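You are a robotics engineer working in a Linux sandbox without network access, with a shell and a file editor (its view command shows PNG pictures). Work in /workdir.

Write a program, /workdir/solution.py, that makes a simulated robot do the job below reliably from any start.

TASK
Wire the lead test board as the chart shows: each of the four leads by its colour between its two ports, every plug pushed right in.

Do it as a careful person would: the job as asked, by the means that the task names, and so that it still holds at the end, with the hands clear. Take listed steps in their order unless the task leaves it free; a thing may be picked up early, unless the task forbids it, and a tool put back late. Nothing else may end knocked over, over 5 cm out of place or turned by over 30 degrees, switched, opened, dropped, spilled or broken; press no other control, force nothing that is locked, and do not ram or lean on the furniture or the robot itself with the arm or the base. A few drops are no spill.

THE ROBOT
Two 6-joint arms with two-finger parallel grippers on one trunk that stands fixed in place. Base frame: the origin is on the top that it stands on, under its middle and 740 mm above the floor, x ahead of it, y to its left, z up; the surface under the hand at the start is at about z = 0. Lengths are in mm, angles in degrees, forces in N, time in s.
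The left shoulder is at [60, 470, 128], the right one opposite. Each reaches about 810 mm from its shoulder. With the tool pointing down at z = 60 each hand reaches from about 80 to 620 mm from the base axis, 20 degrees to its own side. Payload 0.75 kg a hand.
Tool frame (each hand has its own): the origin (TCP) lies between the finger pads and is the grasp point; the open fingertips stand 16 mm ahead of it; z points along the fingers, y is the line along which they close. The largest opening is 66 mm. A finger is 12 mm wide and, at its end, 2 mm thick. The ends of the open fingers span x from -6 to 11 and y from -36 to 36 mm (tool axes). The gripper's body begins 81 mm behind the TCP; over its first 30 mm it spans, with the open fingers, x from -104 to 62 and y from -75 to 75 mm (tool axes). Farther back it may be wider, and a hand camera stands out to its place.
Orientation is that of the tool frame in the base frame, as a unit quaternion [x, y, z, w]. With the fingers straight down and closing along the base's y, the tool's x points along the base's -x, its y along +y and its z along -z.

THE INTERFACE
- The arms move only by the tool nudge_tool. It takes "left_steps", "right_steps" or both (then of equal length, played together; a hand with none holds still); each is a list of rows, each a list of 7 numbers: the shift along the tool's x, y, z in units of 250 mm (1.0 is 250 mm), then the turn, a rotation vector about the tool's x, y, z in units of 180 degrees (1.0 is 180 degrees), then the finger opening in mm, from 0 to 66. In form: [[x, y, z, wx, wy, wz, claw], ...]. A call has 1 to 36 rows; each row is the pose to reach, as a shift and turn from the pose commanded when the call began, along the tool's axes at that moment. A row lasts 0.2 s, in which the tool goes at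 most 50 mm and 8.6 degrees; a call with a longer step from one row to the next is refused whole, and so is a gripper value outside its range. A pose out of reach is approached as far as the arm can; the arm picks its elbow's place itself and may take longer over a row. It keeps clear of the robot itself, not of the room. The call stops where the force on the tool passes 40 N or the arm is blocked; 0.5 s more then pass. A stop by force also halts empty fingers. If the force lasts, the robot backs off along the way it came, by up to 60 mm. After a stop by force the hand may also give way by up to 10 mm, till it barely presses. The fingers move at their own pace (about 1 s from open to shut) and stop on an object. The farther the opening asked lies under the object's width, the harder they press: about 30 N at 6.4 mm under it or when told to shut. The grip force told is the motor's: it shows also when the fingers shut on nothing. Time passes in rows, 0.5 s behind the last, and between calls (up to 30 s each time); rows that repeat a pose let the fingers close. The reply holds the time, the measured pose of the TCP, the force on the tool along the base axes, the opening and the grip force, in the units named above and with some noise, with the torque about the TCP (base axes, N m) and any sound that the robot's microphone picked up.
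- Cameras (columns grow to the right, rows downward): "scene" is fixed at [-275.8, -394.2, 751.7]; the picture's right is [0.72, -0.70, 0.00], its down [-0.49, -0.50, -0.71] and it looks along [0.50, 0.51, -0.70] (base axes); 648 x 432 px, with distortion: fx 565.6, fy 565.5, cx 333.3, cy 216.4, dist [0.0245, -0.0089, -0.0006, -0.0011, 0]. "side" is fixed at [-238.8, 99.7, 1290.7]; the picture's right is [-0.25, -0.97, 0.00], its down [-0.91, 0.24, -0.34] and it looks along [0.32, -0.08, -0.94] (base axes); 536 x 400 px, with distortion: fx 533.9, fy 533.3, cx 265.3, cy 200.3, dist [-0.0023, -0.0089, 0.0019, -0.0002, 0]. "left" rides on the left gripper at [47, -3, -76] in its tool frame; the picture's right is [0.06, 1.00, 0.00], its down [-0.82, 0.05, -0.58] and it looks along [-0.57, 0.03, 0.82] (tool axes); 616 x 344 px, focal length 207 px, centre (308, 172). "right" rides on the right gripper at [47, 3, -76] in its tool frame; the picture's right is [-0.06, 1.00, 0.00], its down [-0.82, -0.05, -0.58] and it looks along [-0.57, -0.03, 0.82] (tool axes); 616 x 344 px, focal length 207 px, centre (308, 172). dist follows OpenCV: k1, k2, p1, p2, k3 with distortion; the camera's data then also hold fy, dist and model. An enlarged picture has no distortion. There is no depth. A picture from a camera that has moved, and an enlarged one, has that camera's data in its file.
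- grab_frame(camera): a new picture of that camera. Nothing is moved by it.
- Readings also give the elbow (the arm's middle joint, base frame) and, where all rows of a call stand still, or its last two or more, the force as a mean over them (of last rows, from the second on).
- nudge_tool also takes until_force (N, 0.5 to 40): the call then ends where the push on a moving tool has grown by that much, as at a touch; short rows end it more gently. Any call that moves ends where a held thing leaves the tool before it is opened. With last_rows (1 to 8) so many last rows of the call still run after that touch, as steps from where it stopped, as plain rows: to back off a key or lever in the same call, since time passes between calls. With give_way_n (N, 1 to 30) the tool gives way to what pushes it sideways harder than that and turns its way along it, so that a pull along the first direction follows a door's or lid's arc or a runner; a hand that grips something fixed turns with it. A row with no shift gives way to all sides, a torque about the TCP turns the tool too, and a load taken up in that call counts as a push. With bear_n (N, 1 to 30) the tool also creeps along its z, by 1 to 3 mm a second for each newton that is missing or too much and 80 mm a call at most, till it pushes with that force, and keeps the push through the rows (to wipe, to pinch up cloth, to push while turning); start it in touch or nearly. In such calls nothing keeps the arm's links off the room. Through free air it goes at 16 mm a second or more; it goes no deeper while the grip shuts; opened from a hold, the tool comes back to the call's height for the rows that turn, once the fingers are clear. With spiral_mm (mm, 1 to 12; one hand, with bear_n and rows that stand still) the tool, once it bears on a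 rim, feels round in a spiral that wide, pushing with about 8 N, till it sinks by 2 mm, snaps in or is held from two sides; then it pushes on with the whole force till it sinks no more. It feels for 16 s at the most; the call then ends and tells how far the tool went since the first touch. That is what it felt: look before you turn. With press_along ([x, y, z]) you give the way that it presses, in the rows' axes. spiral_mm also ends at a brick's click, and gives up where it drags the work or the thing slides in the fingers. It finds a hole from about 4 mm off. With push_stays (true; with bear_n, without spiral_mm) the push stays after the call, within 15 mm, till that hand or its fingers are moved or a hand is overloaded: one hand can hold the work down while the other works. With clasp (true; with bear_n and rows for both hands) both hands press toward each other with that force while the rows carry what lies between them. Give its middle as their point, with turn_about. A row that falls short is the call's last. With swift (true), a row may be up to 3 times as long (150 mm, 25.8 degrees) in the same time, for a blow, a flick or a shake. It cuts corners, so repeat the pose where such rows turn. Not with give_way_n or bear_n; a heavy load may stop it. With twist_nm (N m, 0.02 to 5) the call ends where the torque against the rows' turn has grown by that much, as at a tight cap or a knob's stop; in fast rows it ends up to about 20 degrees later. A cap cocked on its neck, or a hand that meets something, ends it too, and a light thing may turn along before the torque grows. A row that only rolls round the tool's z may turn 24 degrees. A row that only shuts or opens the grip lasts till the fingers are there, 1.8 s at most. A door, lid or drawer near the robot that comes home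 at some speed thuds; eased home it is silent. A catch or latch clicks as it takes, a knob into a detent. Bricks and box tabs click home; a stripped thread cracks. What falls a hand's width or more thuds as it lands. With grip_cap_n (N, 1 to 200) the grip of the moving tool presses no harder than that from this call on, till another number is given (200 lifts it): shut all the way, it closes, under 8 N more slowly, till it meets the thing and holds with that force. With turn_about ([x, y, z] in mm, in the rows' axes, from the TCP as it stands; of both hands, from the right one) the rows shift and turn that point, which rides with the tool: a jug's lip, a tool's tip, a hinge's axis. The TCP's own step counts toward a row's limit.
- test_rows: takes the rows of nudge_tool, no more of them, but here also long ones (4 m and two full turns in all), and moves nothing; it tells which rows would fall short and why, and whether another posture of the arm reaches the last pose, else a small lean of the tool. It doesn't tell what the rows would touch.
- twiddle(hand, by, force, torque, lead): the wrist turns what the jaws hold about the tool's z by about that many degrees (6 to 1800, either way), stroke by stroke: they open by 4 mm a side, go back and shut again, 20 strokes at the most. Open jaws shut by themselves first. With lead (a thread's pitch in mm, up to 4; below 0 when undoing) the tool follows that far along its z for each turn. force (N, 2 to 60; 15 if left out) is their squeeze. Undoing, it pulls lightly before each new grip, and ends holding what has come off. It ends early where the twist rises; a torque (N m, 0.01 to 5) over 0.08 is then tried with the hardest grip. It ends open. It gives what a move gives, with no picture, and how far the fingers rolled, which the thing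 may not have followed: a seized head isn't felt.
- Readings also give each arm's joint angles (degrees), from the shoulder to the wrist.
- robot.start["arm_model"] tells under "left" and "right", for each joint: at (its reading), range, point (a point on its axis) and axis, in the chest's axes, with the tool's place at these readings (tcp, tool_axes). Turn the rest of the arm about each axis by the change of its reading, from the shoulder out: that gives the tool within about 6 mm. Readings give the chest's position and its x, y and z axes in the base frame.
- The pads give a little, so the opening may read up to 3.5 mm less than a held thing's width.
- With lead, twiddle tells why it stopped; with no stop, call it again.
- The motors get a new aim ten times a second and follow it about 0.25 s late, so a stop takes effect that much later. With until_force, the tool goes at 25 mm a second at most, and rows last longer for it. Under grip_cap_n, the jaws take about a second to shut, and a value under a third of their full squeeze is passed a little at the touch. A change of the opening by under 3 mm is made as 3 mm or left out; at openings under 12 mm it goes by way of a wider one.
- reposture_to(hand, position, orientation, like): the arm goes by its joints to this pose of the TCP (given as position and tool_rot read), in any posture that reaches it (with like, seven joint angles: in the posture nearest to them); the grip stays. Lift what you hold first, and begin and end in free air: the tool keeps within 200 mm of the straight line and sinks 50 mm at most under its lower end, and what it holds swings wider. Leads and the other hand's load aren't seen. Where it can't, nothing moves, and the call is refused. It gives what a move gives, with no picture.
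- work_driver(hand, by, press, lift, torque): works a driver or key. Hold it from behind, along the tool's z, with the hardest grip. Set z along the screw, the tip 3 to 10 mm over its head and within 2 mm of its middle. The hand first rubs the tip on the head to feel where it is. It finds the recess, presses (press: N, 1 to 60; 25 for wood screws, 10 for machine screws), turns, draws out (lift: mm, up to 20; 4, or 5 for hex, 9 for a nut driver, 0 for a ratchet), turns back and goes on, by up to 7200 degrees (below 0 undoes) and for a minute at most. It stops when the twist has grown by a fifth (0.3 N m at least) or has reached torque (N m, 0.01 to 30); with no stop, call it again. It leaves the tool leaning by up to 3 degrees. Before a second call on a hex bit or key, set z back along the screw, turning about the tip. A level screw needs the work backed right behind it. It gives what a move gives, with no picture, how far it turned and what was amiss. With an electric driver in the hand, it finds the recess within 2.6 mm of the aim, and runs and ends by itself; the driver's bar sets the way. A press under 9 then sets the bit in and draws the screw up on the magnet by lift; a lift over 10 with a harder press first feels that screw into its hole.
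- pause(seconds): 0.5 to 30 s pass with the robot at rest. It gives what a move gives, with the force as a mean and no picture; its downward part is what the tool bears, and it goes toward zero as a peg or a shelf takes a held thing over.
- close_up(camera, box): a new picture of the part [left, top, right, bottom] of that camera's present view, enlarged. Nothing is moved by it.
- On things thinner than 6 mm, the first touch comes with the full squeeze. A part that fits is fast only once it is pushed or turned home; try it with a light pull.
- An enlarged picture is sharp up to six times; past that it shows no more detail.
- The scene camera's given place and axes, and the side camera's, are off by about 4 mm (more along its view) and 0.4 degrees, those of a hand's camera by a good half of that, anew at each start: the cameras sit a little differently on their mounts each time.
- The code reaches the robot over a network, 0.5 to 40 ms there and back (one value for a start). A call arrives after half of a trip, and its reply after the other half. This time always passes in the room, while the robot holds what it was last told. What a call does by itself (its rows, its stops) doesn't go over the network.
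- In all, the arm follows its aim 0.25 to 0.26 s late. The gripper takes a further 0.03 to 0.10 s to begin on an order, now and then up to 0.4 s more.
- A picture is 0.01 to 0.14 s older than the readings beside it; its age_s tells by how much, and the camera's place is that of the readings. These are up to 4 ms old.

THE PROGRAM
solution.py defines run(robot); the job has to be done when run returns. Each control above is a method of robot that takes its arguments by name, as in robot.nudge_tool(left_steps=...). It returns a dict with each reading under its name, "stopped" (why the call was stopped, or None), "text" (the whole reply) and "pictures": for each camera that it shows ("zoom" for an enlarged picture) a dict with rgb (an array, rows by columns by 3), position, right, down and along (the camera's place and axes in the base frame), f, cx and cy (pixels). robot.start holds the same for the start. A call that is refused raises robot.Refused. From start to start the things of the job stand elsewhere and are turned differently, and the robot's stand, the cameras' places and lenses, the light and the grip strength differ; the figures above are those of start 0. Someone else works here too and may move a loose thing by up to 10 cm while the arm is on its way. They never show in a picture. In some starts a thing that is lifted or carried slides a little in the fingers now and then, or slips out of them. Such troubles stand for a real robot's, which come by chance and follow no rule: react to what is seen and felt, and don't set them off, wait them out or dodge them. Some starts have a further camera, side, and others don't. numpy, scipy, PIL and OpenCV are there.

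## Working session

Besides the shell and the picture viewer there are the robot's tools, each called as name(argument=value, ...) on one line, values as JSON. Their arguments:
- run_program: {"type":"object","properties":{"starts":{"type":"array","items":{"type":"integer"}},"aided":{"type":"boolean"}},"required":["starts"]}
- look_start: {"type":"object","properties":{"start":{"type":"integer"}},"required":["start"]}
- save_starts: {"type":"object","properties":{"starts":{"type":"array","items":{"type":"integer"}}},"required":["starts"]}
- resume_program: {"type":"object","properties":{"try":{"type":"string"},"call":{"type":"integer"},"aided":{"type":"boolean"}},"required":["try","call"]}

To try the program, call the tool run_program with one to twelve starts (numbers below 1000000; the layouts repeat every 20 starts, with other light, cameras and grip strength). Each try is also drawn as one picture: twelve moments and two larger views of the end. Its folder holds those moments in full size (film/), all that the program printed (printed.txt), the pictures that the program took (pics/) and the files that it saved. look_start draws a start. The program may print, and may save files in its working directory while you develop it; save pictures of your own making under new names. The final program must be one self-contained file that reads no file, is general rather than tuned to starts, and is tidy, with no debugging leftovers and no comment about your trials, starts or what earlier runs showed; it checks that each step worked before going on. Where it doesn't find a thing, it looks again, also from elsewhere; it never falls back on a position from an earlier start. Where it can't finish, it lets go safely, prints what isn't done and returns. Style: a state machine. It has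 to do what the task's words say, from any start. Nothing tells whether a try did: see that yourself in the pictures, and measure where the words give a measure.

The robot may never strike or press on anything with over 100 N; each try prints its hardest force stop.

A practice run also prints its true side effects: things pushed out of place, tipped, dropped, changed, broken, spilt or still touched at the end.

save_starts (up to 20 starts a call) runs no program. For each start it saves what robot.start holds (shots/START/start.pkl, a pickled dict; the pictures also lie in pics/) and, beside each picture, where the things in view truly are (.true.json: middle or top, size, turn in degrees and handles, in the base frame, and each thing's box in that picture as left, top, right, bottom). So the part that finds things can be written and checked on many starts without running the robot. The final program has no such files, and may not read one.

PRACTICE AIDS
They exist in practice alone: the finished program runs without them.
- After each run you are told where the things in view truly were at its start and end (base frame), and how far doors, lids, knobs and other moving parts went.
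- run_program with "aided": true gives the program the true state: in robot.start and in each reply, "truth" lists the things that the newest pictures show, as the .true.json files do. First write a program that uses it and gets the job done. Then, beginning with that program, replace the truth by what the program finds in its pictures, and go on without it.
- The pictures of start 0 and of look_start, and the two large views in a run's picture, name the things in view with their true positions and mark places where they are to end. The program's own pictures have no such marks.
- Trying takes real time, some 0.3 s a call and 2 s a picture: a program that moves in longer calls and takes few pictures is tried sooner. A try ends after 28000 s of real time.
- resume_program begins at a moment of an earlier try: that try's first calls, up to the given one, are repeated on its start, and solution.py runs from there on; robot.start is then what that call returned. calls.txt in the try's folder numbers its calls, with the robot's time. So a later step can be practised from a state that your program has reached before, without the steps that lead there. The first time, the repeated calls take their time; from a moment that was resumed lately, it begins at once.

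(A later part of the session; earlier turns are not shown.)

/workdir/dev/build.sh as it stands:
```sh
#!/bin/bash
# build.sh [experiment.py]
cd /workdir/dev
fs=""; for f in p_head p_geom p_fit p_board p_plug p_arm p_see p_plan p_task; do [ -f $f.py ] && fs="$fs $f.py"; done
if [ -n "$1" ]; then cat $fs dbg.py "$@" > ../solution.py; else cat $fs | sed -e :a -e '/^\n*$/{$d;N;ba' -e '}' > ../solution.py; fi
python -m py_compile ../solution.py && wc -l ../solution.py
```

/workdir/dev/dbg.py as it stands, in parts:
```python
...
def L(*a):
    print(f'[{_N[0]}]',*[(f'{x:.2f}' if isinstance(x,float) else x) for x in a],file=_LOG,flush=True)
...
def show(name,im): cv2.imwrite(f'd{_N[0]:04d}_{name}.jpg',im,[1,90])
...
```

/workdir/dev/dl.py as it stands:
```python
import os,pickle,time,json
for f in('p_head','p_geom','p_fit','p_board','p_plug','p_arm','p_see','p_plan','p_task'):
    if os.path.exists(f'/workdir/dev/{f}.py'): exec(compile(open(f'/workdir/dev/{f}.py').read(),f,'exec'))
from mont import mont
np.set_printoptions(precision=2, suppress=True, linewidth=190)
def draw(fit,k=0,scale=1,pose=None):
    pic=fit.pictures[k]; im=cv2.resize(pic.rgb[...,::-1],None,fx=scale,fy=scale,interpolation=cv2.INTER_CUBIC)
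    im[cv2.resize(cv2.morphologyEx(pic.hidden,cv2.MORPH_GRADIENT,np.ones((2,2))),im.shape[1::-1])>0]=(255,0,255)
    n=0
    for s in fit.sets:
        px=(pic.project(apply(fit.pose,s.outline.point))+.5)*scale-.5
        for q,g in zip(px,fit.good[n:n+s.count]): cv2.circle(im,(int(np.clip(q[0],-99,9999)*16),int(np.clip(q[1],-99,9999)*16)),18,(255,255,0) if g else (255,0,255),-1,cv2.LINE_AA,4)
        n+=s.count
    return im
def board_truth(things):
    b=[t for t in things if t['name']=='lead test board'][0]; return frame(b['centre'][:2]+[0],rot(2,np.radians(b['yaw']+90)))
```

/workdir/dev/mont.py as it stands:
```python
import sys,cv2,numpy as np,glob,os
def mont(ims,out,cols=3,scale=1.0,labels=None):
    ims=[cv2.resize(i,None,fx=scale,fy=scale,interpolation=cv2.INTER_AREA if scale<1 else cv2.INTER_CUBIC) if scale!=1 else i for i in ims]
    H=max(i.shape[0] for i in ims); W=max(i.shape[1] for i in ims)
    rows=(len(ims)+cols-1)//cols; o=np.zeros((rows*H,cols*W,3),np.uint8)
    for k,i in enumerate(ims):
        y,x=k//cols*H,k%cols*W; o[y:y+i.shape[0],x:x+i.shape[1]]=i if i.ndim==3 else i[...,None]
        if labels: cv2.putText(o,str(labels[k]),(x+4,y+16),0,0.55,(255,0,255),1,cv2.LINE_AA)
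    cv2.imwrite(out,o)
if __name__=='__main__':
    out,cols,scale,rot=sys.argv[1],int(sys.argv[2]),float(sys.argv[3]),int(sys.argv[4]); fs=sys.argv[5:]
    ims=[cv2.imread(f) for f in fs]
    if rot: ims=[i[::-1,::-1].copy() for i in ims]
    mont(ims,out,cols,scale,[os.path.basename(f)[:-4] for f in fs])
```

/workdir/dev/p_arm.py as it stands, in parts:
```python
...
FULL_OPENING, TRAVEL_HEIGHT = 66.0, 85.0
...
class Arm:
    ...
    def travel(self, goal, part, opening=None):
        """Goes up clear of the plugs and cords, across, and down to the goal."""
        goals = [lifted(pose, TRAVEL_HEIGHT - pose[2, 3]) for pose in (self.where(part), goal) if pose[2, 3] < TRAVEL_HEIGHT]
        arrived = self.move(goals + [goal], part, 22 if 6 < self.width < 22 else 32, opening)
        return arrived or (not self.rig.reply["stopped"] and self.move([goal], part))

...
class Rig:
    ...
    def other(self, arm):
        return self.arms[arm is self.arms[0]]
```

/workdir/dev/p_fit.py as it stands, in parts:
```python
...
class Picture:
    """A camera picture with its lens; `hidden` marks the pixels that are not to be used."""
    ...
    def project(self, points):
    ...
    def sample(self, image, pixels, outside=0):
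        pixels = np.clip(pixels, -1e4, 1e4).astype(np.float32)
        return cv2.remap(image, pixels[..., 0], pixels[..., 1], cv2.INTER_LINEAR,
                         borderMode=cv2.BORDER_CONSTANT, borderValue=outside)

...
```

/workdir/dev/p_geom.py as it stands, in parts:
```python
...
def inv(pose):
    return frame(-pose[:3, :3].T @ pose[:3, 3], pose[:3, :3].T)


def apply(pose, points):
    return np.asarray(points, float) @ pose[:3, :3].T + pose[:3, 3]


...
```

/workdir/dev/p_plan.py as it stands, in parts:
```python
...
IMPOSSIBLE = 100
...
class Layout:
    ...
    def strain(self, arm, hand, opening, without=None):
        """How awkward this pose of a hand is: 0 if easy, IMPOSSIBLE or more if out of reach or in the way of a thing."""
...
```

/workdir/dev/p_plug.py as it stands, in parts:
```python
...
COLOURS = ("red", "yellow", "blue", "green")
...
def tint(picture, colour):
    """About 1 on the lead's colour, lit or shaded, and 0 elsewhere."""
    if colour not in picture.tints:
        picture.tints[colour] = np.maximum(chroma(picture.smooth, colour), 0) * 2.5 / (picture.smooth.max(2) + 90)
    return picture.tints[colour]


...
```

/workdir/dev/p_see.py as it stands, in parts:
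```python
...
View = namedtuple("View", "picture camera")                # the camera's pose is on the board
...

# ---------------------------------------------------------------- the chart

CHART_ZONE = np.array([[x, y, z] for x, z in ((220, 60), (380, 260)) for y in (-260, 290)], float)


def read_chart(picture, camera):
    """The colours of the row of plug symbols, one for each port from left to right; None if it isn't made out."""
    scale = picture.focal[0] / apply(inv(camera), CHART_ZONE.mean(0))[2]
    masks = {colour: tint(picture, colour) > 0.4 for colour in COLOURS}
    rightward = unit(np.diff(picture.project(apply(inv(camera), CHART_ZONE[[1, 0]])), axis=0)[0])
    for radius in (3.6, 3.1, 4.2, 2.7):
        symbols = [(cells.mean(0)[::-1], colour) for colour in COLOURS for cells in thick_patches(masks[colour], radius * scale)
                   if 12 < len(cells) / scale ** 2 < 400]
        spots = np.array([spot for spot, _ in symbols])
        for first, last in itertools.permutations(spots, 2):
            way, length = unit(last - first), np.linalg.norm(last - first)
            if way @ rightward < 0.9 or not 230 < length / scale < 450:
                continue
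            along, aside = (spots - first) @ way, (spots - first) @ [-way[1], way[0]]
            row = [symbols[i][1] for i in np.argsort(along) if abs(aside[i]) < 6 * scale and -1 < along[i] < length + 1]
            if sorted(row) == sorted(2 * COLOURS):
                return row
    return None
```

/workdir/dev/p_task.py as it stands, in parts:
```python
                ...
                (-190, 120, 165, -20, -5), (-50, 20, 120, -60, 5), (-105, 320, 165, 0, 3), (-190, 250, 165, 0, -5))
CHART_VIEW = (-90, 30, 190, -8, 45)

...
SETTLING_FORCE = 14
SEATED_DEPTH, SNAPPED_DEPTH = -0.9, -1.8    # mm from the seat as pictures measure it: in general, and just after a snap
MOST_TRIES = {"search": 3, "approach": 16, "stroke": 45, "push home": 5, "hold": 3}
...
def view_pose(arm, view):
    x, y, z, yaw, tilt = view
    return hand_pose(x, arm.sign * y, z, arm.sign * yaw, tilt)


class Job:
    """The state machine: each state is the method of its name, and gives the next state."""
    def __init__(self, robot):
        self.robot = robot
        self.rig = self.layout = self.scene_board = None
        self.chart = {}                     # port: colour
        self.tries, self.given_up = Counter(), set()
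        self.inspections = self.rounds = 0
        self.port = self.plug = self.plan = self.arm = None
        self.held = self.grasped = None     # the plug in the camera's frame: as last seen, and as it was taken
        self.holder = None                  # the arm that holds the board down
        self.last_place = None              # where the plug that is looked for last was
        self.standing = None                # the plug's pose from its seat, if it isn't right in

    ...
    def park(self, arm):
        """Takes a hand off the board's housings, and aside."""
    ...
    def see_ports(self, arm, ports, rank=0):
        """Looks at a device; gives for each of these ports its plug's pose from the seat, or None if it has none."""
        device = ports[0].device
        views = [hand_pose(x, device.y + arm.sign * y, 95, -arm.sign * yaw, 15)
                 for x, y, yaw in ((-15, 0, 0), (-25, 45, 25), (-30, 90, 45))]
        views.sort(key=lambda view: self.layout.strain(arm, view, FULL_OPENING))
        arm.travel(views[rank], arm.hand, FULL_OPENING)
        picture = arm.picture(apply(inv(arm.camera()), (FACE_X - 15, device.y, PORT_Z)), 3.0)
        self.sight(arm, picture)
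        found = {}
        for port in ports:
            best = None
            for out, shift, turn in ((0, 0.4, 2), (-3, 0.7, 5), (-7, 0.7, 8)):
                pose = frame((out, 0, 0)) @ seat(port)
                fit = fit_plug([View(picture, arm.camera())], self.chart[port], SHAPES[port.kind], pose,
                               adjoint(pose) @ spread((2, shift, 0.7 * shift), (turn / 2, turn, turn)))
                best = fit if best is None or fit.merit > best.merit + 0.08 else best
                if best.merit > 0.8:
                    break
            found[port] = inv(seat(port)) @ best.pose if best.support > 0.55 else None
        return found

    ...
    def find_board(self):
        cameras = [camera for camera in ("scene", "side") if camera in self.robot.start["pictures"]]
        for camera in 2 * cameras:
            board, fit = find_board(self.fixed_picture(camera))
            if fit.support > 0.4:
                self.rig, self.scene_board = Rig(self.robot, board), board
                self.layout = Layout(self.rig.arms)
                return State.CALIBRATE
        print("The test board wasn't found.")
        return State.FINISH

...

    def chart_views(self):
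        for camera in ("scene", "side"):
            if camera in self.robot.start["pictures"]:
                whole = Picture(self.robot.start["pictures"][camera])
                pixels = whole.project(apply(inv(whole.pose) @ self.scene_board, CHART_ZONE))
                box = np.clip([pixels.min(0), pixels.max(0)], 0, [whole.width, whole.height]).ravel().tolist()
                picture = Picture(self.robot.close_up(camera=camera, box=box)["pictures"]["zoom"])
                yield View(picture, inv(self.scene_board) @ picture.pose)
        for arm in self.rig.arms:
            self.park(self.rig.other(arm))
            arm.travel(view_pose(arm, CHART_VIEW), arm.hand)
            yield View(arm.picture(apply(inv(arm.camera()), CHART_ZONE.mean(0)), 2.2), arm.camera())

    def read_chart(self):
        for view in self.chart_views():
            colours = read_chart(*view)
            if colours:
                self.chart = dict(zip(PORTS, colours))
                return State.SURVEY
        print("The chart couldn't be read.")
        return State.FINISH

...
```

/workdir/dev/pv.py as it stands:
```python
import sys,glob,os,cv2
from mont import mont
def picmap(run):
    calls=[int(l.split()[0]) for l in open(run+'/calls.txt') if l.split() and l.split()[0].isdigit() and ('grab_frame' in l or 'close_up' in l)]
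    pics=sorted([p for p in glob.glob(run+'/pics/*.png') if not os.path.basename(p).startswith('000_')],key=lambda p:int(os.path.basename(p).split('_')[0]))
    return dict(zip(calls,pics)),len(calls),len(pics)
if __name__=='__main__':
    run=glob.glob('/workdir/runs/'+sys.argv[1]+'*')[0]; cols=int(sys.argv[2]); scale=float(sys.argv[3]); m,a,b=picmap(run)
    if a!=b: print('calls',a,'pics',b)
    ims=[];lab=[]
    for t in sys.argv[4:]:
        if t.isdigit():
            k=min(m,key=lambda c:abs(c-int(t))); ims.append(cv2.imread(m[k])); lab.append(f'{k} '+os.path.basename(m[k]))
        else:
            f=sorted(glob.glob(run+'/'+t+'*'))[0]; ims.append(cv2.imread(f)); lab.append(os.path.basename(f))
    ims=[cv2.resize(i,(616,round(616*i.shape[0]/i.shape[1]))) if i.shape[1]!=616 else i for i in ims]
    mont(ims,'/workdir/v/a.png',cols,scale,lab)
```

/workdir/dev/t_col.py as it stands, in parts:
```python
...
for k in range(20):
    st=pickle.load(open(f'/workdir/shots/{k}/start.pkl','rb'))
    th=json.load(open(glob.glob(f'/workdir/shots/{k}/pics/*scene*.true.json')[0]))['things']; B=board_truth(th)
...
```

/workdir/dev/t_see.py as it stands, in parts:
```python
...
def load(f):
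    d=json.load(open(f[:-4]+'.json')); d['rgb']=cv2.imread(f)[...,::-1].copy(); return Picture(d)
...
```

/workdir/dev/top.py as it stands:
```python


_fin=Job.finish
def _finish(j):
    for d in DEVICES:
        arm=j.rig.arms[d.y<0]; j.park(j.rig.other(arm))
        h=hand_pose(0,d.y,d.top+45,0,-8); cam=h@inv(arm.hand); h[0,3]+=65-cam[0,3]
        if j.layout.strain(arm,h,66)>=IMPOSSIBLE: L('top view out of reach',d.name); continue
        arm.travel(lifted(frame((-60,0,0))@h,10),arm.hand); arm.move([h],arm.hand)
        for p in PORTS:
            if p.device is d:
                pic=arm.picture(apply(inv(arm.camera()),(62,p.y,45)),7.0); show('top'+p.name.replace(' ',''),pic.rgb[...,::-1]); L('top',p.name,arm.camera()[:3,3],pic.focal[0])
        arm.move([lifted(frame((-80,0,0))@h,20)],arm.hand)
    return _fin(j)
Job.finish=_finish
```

```bash
cd /workdir/dev; cat > chartset.py <<'E'
exec(open('/workdir/dev/dl.py').read())
import glob
from pv import picmap
def layout_board(k):
    return board_truth(json.load(open(glob.glob(f'/workdir/shots/{k%20}/pics/*scene*.true.json')[0]))['things'])
def chart_pics(prefixes=('017','019')):
    for pre in prefixes:
        for d in sorted(glob.glob(f'/workdir/runs/{pre}_*')):
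            k=int(d.split('start')[1]); m=picmap(d)[0]
            end=int([l for l in open(d+'/log.txt') if '== read_chart' in l][0][1:].split(']')[0]); beg=int([l for l in open(d+'/log.txt') if '== calibrate' in l][0][1:].split(']')[0])
            for c in m:
                if beg<c<=end:
                    f=m[c]; dd=json.load(open(f[:-4]+'.json')); dd['rgb']=cv2.imread(f)[...,::-1].copy(); p=Picture(dd)
                    yield f'{k}:{c}',View(p,inv(layout_board(k))@p.pose)
E
cat > t_chart2.py <<'E'
exec(open('chartset.py').read())
lean=np.radians(27)
v,u=np.mgrid[0:330,0:620].astype(np.float32)
P=np.stack([200+(310-v)*np.sin(lean),330-u,(310-v)*np.cos(lean)],-1)
ims=[];lab=[]
for n,(p,cam) in chart_pics():
    ims.append(p.sample(p.rgb,p.project(apply(inv(cam),P)))[...,::-1].copy()); lab.append(n+str(read_chart(p,cam) is not None))
print(len(ims)); mont(ims[:30],'/workdir/v/a.png',5,0.5,lab)
E
python t_chart2.py
```

```text
29
```

View /workdir/v/a.png

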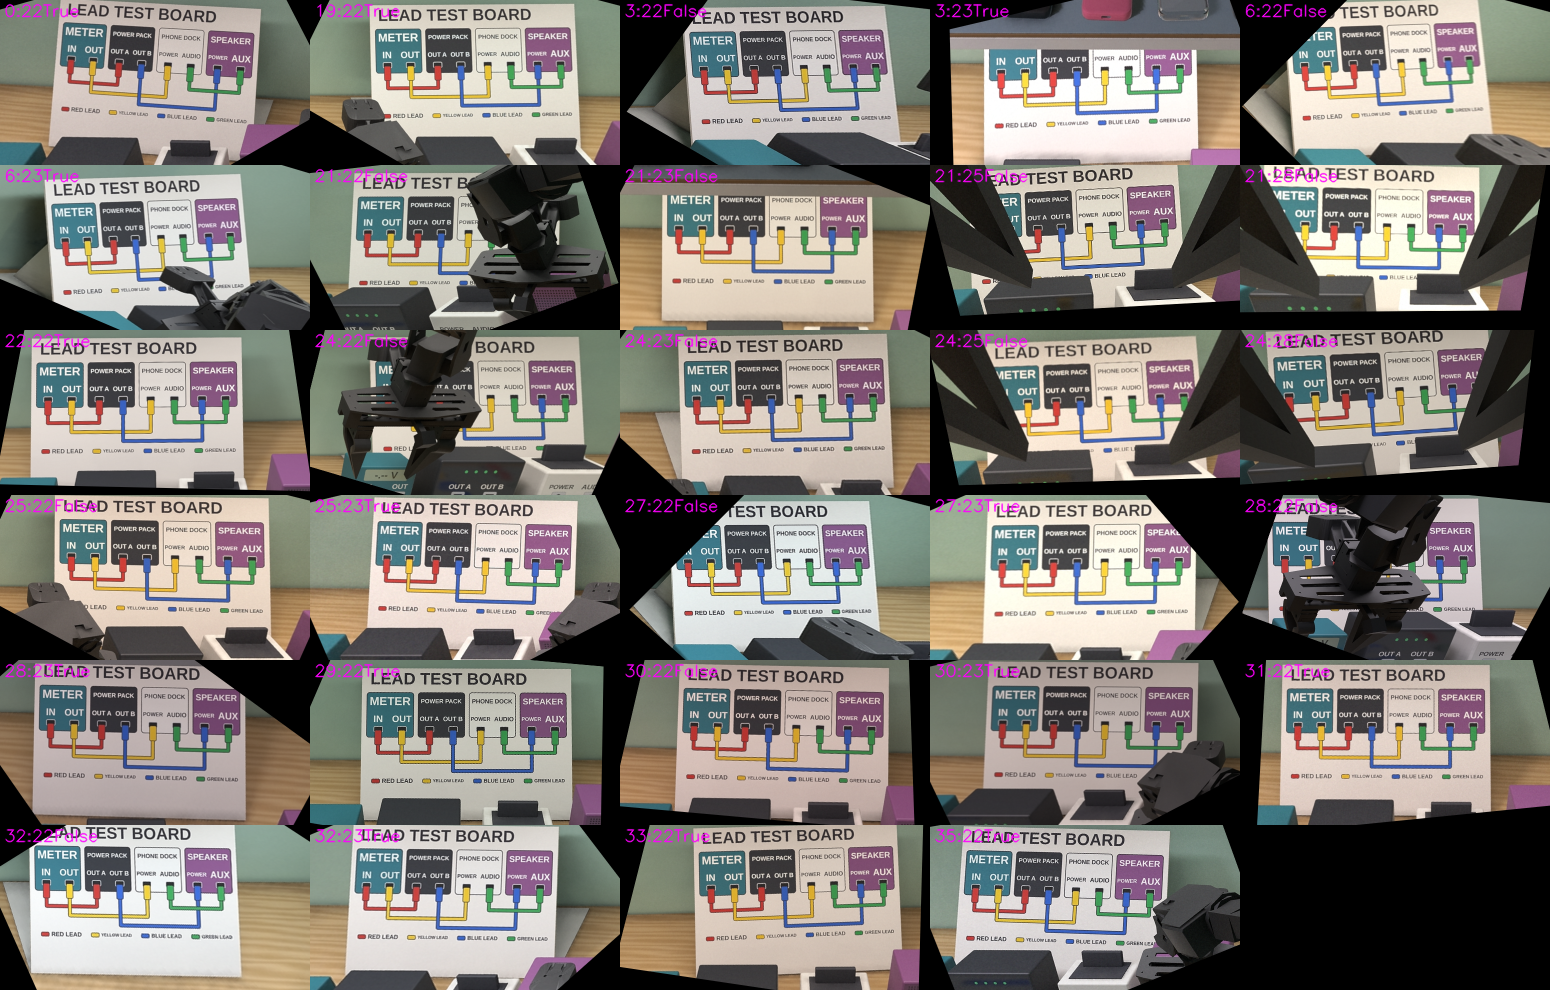

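```bash
cd /workdir/dev; python - <<'E'
s=open('p_see.py').read()
i=s.index('# ---------------------------------------------------------------- the chart')
s=s[:i]+'''# ---------------------------------------------------------------- the chart

CHART_FOOT, CHART_LEAN = 200.0, math.radians(27)           # about where its face stands behind the board
SYMBOL_PLACES = np.array([103 * device + 46 * port - 177.5 for device in range(4) for port in range(2)])


def chart_points(up, left):
    up, left = np.broadcast_arrays(up, left)
    return np.stack([CHART_FOOT + up * math.sin(CHART_LEAN), left, up * math.cos(CHART_LEAN)], -1)


def read_chart(picture, camera):
    """The colours of the row of plug symbols, one for each port from left to right; None if it isn't made out."""
    pixels = picture.project(apply(inv(camera), chart_points(*np.mgrid[360:40:-1, 400:-400:-1])))
    marks = []
    for colour in COLOURS:
        level = cv2.blur(picture.sample(tint(picture, colour), pixels), (7, 17))
        marks.append(cv2.dilate(level - np.maximum(np.roll(level, 14, 1), np.roll(level, -14, 1)), np.ones((7, 7))))
    strength, best, row = np.max(marks, 0), 0.25, None
    for scale, slope in itertools.product(np.arange(0.8, 1.25, 0.025), np.arange(-0.175, 0.18, 0.025)):
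        offsets = np.rint(np.outer(scale * SYMBOL_PLACES, (slope, 1))).astype(int)
        weakest = np.min([np.roll(strength, -offset, (0, 1)) for offset in offsets], 0)
        if weakest.max() > best:
            spots = (np.unravel_index(weakest.argmax(), weakest.shape) + offsets) % weakest.shape
            best, row = weakest.max(), [COLOURS[index] for index in np.argmax(marks, 0)[tuple(spots.T)]]
    return row if row and sorted(row) == sorted(2 * COLOURS) else None


'''
open('p_see.py','w').write(s)
s=open('p_task.py').read()
a=s.index('    def chart_views(self):'); b=s.index('    def read_chart(self):')
s=s[:a]+'''    def chart_views(self):
        """The chart as the fixed cameras see it, and then as the hands do from above, past their fingertips."""
        for camera in self.fixed_cameras:
            whole = Picture(self.robot.start["pictures"][camera])
            pixels = whole.project(apply(inv(whole.pose) @ self.scene_board, chart_points([[90], [310]], [-290, 320])))
            box = np.clip([pixels.min((0, 1)), pixels.max((0, 1))], 0, [whole.width, whole.height])
            if np.diff(box, axis=0).min() > 40:
                picture = Picture(self.robot.close_up(camera=camera, box=box.ravel().tolist())["pictures"]["zoom"])
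                yield View(picture, inv(self.scene_board) @ picture.pose)
        for view, arm in itertools.product(CHART_VIEWS, self.rig.arms):
            if self.layout.strain(arm, view_pose(arm, view), FULL_OPENING) < IMPOSSIBLE:
                self.park(self.rig.other(arm))
                arm.travel(view_pose(arm, view), arm.hand)
                yield View(arm.picture(apply(inv(arm.camera()), chart_points(200, 15)), 1.7), arm.camera())

'''+s[b:]
s=s.replace('CHART_VIEW = (-90, 30, 190, -8, 45)','CHART_VIEWS = ((-30, 130, 330, -20, 58), (-60, 190, 290, -25, 66), (-20, 90, 330, -12, 52))')
s=s.replace('''        cameras = [camera for camera in ("scene", "side") if camera in self.robot.start["pictures"]]
        for camera in 2 * cameras:''','''        for camera in 2 * self.fixed_cameras:''')
s=s.replace('''        self.robot = robot
        self.rig = self.layout''','''        self.robot = robot
        self.fixed_cameras = [camera for camera in ("scene", "side") if camera in robot.start["pictures"]]
        self.rig = self.layout''')
open('p_task.py','w').write(s)
E
cat > t_chart2.py <<'E'
exec(open('chartset.py').read())
src=open('p_see.py').read(); src=src[src.index('def read_chart'):].replace('else None\n','else None, best\n'); exec(src)
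want='red yellow red blue yellow green blue green'.split()
for n,(p,cam) in chart_pics():
    t=time.time(); r,b=read_chart(p,cam); print(n,'ok' if r==want else r,round(float(b),2),end=' | ')
print(time.time()-t)
for k in range(20):
    st=pickle.load(open(f'/workdir/shots/{k}/start.pkl','rb'))
    for c in st['pictures']:
        p=Picture(st['pictures'][c]); r,b=read_chart(p,inv(layout_board(k))@p.pose)
        if b>0.25: print(k,c,'ok' if r==want else r,round(float(b),2),end=' | ')
E
python t_chart2.py
```

```text
0:22 ok 0.71 | 19:22 ok 0.76 | 3:22 ok 0.65 | 3:23 ok 0.74 | 6:22 ok 0.7 | 6:23 ok 0.68 | 21:22 None 0.25 | 21:23 ok 0.75 | 21:25 None 0.25 | 21:28 None 0.25 | 22:22 ok 0.73 | 24:22 None 0.25 | 24:23 ok 0.72 | 24:25 None 0.25 | 24:28 None 0.25 | 25:22 ok 0.77 | 25:23 ok 0.75 | 27:22 ok 0.66 | 27:23 ok 0.79 | 28:22 None 0.25 | 28:23 ok 0.66 | 29:22 ok 0.73 | 30:22 ok 0.7 | 30:23 ok 0.67 | 31:22 ok 0.73 | 32:22 ok 0.66 | 32:23 ok 0.71 | 33:22 ok 0.75 | 35:22 ok 0.7 | 0.29704880714416504
1 scene ok 0.52 | 2 scene ok 0.57 | 2 side ok 0.62 | 3 scene ok 0.47 | 3 side ok 0.64 | 4 side ok 0.53 | 5 scene ok 0.7 | 5 side ok 0.61 | 6 scene ok 0.56 | 8 scene ok 0.52 | 9 scene ok 0.56 | 9 side ok 0.38 | 10 scene ok 0.58 | 11 scene ok 0.72 | 11 side ok 0.61 | 12 scene ok 0.71 | 12 side ok 0.71 | 13 scene ok 0.4 | 13 side ok 0.56 | 14 side ok 0.6 | 15 scene ok 0.67 | 15 side ok 0.53 | 16 scene ok 0.59 | 17 scene ok 0.58 | 18 side ok 0.58 | 19 side ok 0.71 | 
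```

```bash
cd /workdir/dev; grep "\] top" ../runs/019_start35/log.txt; grep -h "\] top view" ../runs/019*/log.txt | cut -d' ' -f2- | sort | uniq -c; python - <<'E'
import cv2,glob
from mont import mont
ims=[];lab=[]
for s in (35,25):
    for f in sorted(glob.glob(f'../runs/019_start{s}/d*_top*.jpg')):
        ims.append(cv2.imread(f)); lab.append(f'{s} '+f.split('_top')[1])
mont(ims,'/workdir/v/a.png',4,0.6,lab)
E
```

```text
[402] top view out of reach METER
[402] top view out of reach POWER PACK
[402] top view out of reach PHONE DOCK
[405] top SPEAKER POWER [  65.67 -240.55  266.6 ] 1451.70
[406] top SPEAKER AUX [  65.67 -240.55  266.6 ] 1450.00
     12 top view out of reach METER
     12 top view out of reach PHONE DOCK
     12 top view out of reach POWER PACK
```

View /workdir/v/a.png

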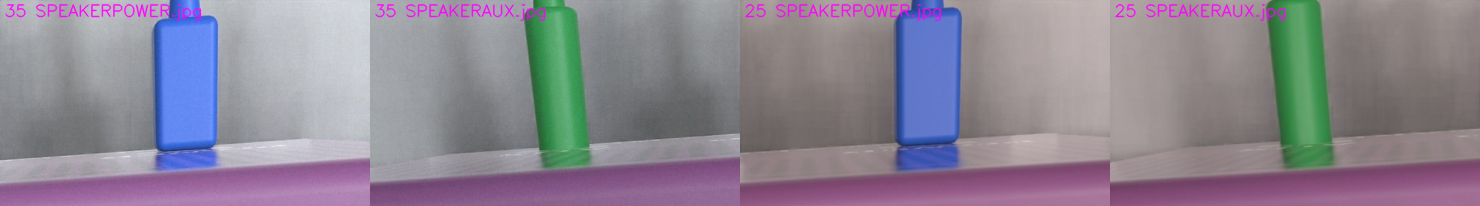

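```bash
cd /workdir/runs; awk -F'[][]' '$2>=332 && $2<=448' 019_start32/log.txt | cut -c1-170; echo; awk -F'[][]' '$2>=336 && $2<=344' 019_start28/log.txt | cut -c1-170; echo;  awk -F'[][]' '$2>=45 && $2<=78' 019_start27/log.txt | cut -c1-170
```

```text
[337] == hold_board -> AIM [ 94.42 -45.62  85.15] F [-3.7 -5.6 21.1] t=452.2
[339]     held True [ 2.56  0.23 -0.73] [0.13 0.06 0.32] 0.77 0.81 1.14
[342]     touch [ 1.16 -1.21 -1.1 ]
[344]     touch [ 0.89 -1.09  0.86]
[345]     push 6 [ 0.88 -1.27  0.76] [-25.4   2.8   7.5] 21.30
[346]     push 9 [ 0.98 -1.27  0.66] [-30.3   3.8   8.7] 21.50
[347]     push 12 [ 3.24 -1.44  0.68] [-33.8   4.5   4.9] 19.80
[347] == aim -> PUSH  t=462.5
[348]     push 15 [ 5.85 -1.11  0.59] [-35.    3.7   2.1] 17.80
[349]   TRUTH moved lead test board [340.  99.  69.] [346. 101.  69.] -91.00
[349]     push 17.50 [ 9.91 -0.93  1.32] [-35.2   5.5  -2.3] 16.80
[351]     held True [ 2.3   0.14 -0.25] [-0.23 -1.27  0.11] 0.80 0.81 1.23
[352]     loosen 8 (1.5,)
[352] == push -> AIM  t=465.4
[354]     held True [ 2.34  0.17 -0.26] [-0.23 -1.31  0.11] 0.78 0.81 1.26
[357]     touch [ 1.38 -1.08 -0.15]
[358]     push 6 [ 1.68 -0.91 -0.15] [-14.6   0.1  -3. ] 16.50
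[359]     push 9 [ 2.49 -0.78  0.05] [-17.8   2.2  -6.5] 15.10
[360]   robot:  ['heard: snap']
[360]     push 12 [ 6.58 -0.39 -0.3 ] [-18.1   2.6  -2.4] 16.30
[360] == aim -> PUSH  t=473.0
[361]     push 14 [ 7.7  -0.37 -0.44] [-34.7   5.   -0.9] 16.40
[362] == push -> RELEASE  t=474.9
[364] == release -> CHECK_SEAT  t=478.8
[369]     port METER IN [ 0.39 -0.1  -0.03] [ 0.    1.33 -0.48] 0.93
[369] == check_seat -> CHOOSE  t=484.8
[369] == choose -> APPROACH POWER PACK OUT A red wide (-131,-71,13) 90 m0.96 left direct=True [-131.  -74.   27.] z[-0.    0.34 -0.94] t=484.8
[372] == approach -> CHOOSE  t=488.3
[372] == choose -> APPROACH POWER PACK OUT A red wide (-166,-51,5) 165 m1.06 left direct=True [-166.  -51.   19.] z[-0.33  0.09 -0.94] t=488.3
[375]     board left None
[378]     measured red wide (-163,-55,11) 163 p-8 r-2 m0.83
[378] == approach -> GRASP POWER PACK OUT A red wide (-163,-55,11) 163 p-8 r-2 m0.83 left direct=True [-161.  -56.   26.] z[-0.2   0.06 -0.98] t=505.8
[382]     lower True [ 0.23 -1.01  0.59]
[384] == grasp -> CARRY w 15.9 grip 32.9 t=515.6
[388] == carry -> HOLD_BOARD  t=527.1
[392] == hold_board -> AIM [ 95.69 -62.91  85.28] F [ 5.3  8.2 22.8] t=533.9
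[394]     held True [ 2.81 -0.14 -2.74] [-2.19 -1.97 -0.92] 0.75 0.82 1.36
[397]     touch [ 1.98 -0.88  2.49]
[399]     touch [ 1.91 -0.57  1.16]
[400]     push 6 [ 1.92 -0.88  1.06] [-20.8   7.3   5.3] 20.10
[401]     push 9 [ 2.01 -1.03  0.96] [-18.9   4.4   6.5] 20.60
[402]     push 12 [ 2.01 -1.33  0.65] [-27.7   7.    3. ] 21.10
[405]     touch [ 3.55  0.2  -0.8 ]
[406]     push 6 [ 4.46  0.14 -0.77] [-14.9   6.9   0.2] 19.60
[407]     push 9 [ 5.97 -0.51 -0.85] [-16.8   7.3  -1.5] 20.30
[408]     push 12 [ 6.38 -0.64 -0.83] [-23.    9.4  -6.9] 19.90
[408] == aim -> PUSH  t=551.1
[409]     push 15 [ 6.79 -0.83 -0.53] [-24.2   6.2  -5.2] 18.70
[410]     push 17.50 [ 7.3  -0.97 -0.53] [-30.    8.9  -5.9] 19.70
[411]     push 20 [ 8.11 -1.02 -0.01] [-32.7   8.9  -7.3] 19.70
[412]     push 22 [ 9.25 -1.19  0.34] [-37.   10.5   0.3] 19.50
[413]   robot: stopped in row 2 (left hand): the force on the tool passed its limit at 40 N (the readings are from after the stop); the commanded pose is n []
[414]     held True [ 2.16  0.21 -4.37] [-1.86  2.66  0.32] 0.85 0.86 3.31
[415] == push -> RELEASE  t=555.7
[417] == release -> CHECK_SEAT  t=559.8
[422]     port POWER PACK OUT A [-1.69 -0.21 -0.01] [-0.43  4.52  2.31] 0.81
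[425]     port POWER PACK OUT A [-2.21 -0.45  0.09] [0.3  4.2  1.91] 0.81
[425] == check_seat -> HOLD_BOARD  t=567.8
[431] == hold_board -> PUSH_HOME [ 94.91 -63.66  85.  ] F [-0.2  0.4 23. ] t=576.7
[436]     lower True [ 0.18 -0.32  1.39]
[438]     push 5 [ 6.5   0.03 -0.85] [-1.4 -4.8 -0.7] 18.60
[439]   robot:  ['heard: snap']
[439]     push 10 [ 8.63 -0.16 -0.39] [-5.4 -7.5  0.3] 18.80
[440]     push 14 [ 8.74 -0.9  -0.41] [-29.6   8.2   1.9] 18.70
[441] == push_home -> RELEASE  t=589.8
[443] == release -> CHECK_SEAT  t=593.9
[448]     port POWER PACK OUT A [0.04 0.21 0.02] [-0.21  0.21  0.62] 0.80
[448] == check_seat -> CHOOSE  t=600.0
[448] == choose -> INSPECT  t=600.0

[337] == grasp -> CARRY w 12.8 grip 33.2 t=444.9
[340] == carry -> HOLD_BOARD  t=450.6
[341]     move short right [  1.78  -4.15 -14.27]

[48] == hold_board -> AIM [ 91.69 -98.78  86.33] F [ 0.9 -4.6 23.5] t=66.2
[50]     held True [-0.4  -0.05  0.2 ] [-0.   -0.43 -0.15] 0.76 0.76 1.19
[53]     touch [ 0.79 -0.    0.31]
[54]     push 6 [1.92 0.57 1.08] [-10.1  -3.1   0.1] 22.70
[55]     push 9 [2.32 0.6  0.67] [-14.1  -3.6   0.1] 23.20
[56]     push 12 [5.62 0.6  1.15] [-12.6  -3.8  -2.5] 21.10
[56] == aim -> PUSH  t=73.0
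[57]     push 15 [8.56 0.62 1.92] [-21.4  -7.4  -2.9] 22.30
[58]     push 17.50 [9.42 0.82 1.81] [-28.1  -7.    0.4] 22.60
[59]     push 20 [9.92 0.93 1.71] [-31.5  -9.   -0.5] 21.10
[60]     push 22 [11.81  0.99  1.36] [-33.7  -9.3  -1.6] 21.10
[62]     held True [-0.7  -0.17 -0.7 ] [-0.    1.63 -0.66] 0.75 0.75 1.19
[63] == push -> AIM  t=77.6
[65]     held True [-0.65 -0.06 -1.17] [-0.    2.96 -0.24] 0.71 0.75 1.91
[68]     touch [2.42 0.54 0.77]
[69]     push 6 [5.3  0.24 0.02] [-11.6  -7.8  -2. ] 21.10
[70]     push 9 [8.09 0.38 0.95] [-13.6  -6.5  -6.2] 21.60
[71]     push 12 [9.49 0.34 1.12] [-21.2  -6.3   0.6] 18.40
[71] == aim -> PUSH  t=85.4
[72]     push 15 [11.06  0.68  1.16] [-28.1  -9.9   1.6] 20.20
[73]   robot:  ['heard: snap']
[73]     push 17.50 [15.29  0.51  0.81] [-22.4  -7.4  -3.9] 20.00
[74]     push 14 [15.38  0.58  0.77] [-20.8  -4.2  -0.6] 21.40
[75] == push -> RELEASE  t=89.1
[77] == release -> CHECK_SEAT  t=93.0
```

```bash
cd /workdir/dev; grep -h "held True" ../runs/01[79]*/log.txt | sed 's/.*held True//' | tr -d '[]' | awk '{m=sqrt($1*$1+$3*$3); if(m>4|| $5*$5>60) print}' | head -20; sed -i 's/d.top+45/183/' top.py; cat > hc.py <<'E'


_cv=Job.chart_views
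def _views(j):
    f=j.fixed_cameras; j.fixed_cameras=[]
    for v in _cv(j):
        r=read_chart(*v); L('  hand chart',r); show('chart',v.picture.rgb[...,::-1])
        yield v
    j.fixed_cameras=f
    yield from _cv(j)
def _views2(j):
    f=j.fixed_cameras; vs=list(_views(j)) if False else None
    j.fixed_cameras=[]
    vs=list(_cv(j)); j.fixed_cameras=f
    for i,v in enumerate(vs): L('  hand chart',read_chart(*v) is not None); show(f'chart{i}',v.picture.rgb[...,::-1])
    yield from vs
    yield from _cv(j)
Job.chart_views=_views2
E
./build.sh trace.py top.py hc.py
```

```text
 -1.86 -0.26 -2.14  -0.68 -12.67  -0.34 0.85 0.88 1.03
 -3.6   0.17 -5.17 -5.04  0.92  0.83 0.78 0.72 0.90
  4.75 -0.16  0.17 -0.    0.44 -0.1  0.80 0.80 0.48
 -2.39 -0.22 -5.53 -5.61  0.79 -0.03 0.77 0.75 1.16
  0.84 -0.33 -4.18 -4.26  0.55 -0.23 0.78 0.79 0.98
  1.3   0.12 -1.93  -0.36 -13.32   0.21 0.69 0.80 0.75
  3.89 -0.21 -3.1   0.   -1.09 -0.17 0.76 0.79 0.87
  5.88 -0.02  2.52 -0.01 -6.26  0.24 0.79 0.79 0.87
 -0.93 -0.39 -5.24 -4.64  0.61 -0.37 0.79 0.82 0.88
  5.51 -0.16  0.73 -0.    1.04 -0.21 0.80 0.79 0.73
  5.52 -0.11  0.34 -0.    0.25  0.06 0.75 0.76 0.37
  0.31 -0.57 -6.85 -6.78 -0.27 -1.28 0.78 0.86 1.55
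  2.16  0.21 -4.37 -1.86  2.66  0.32 0.85 0.86 3.31
 -0.08 -0.15 -4.07 -3.06  0.97 -0.31 0.80 0.79 1.31
  2.27  0.14 -7.97  0.01 14.56  0.06 0.69 0.71 1.99
  0.79 -0.83 -4.52 -6.1   0.67 -1.42 0.79 0.80 1.91
1873 ../solution.py
```

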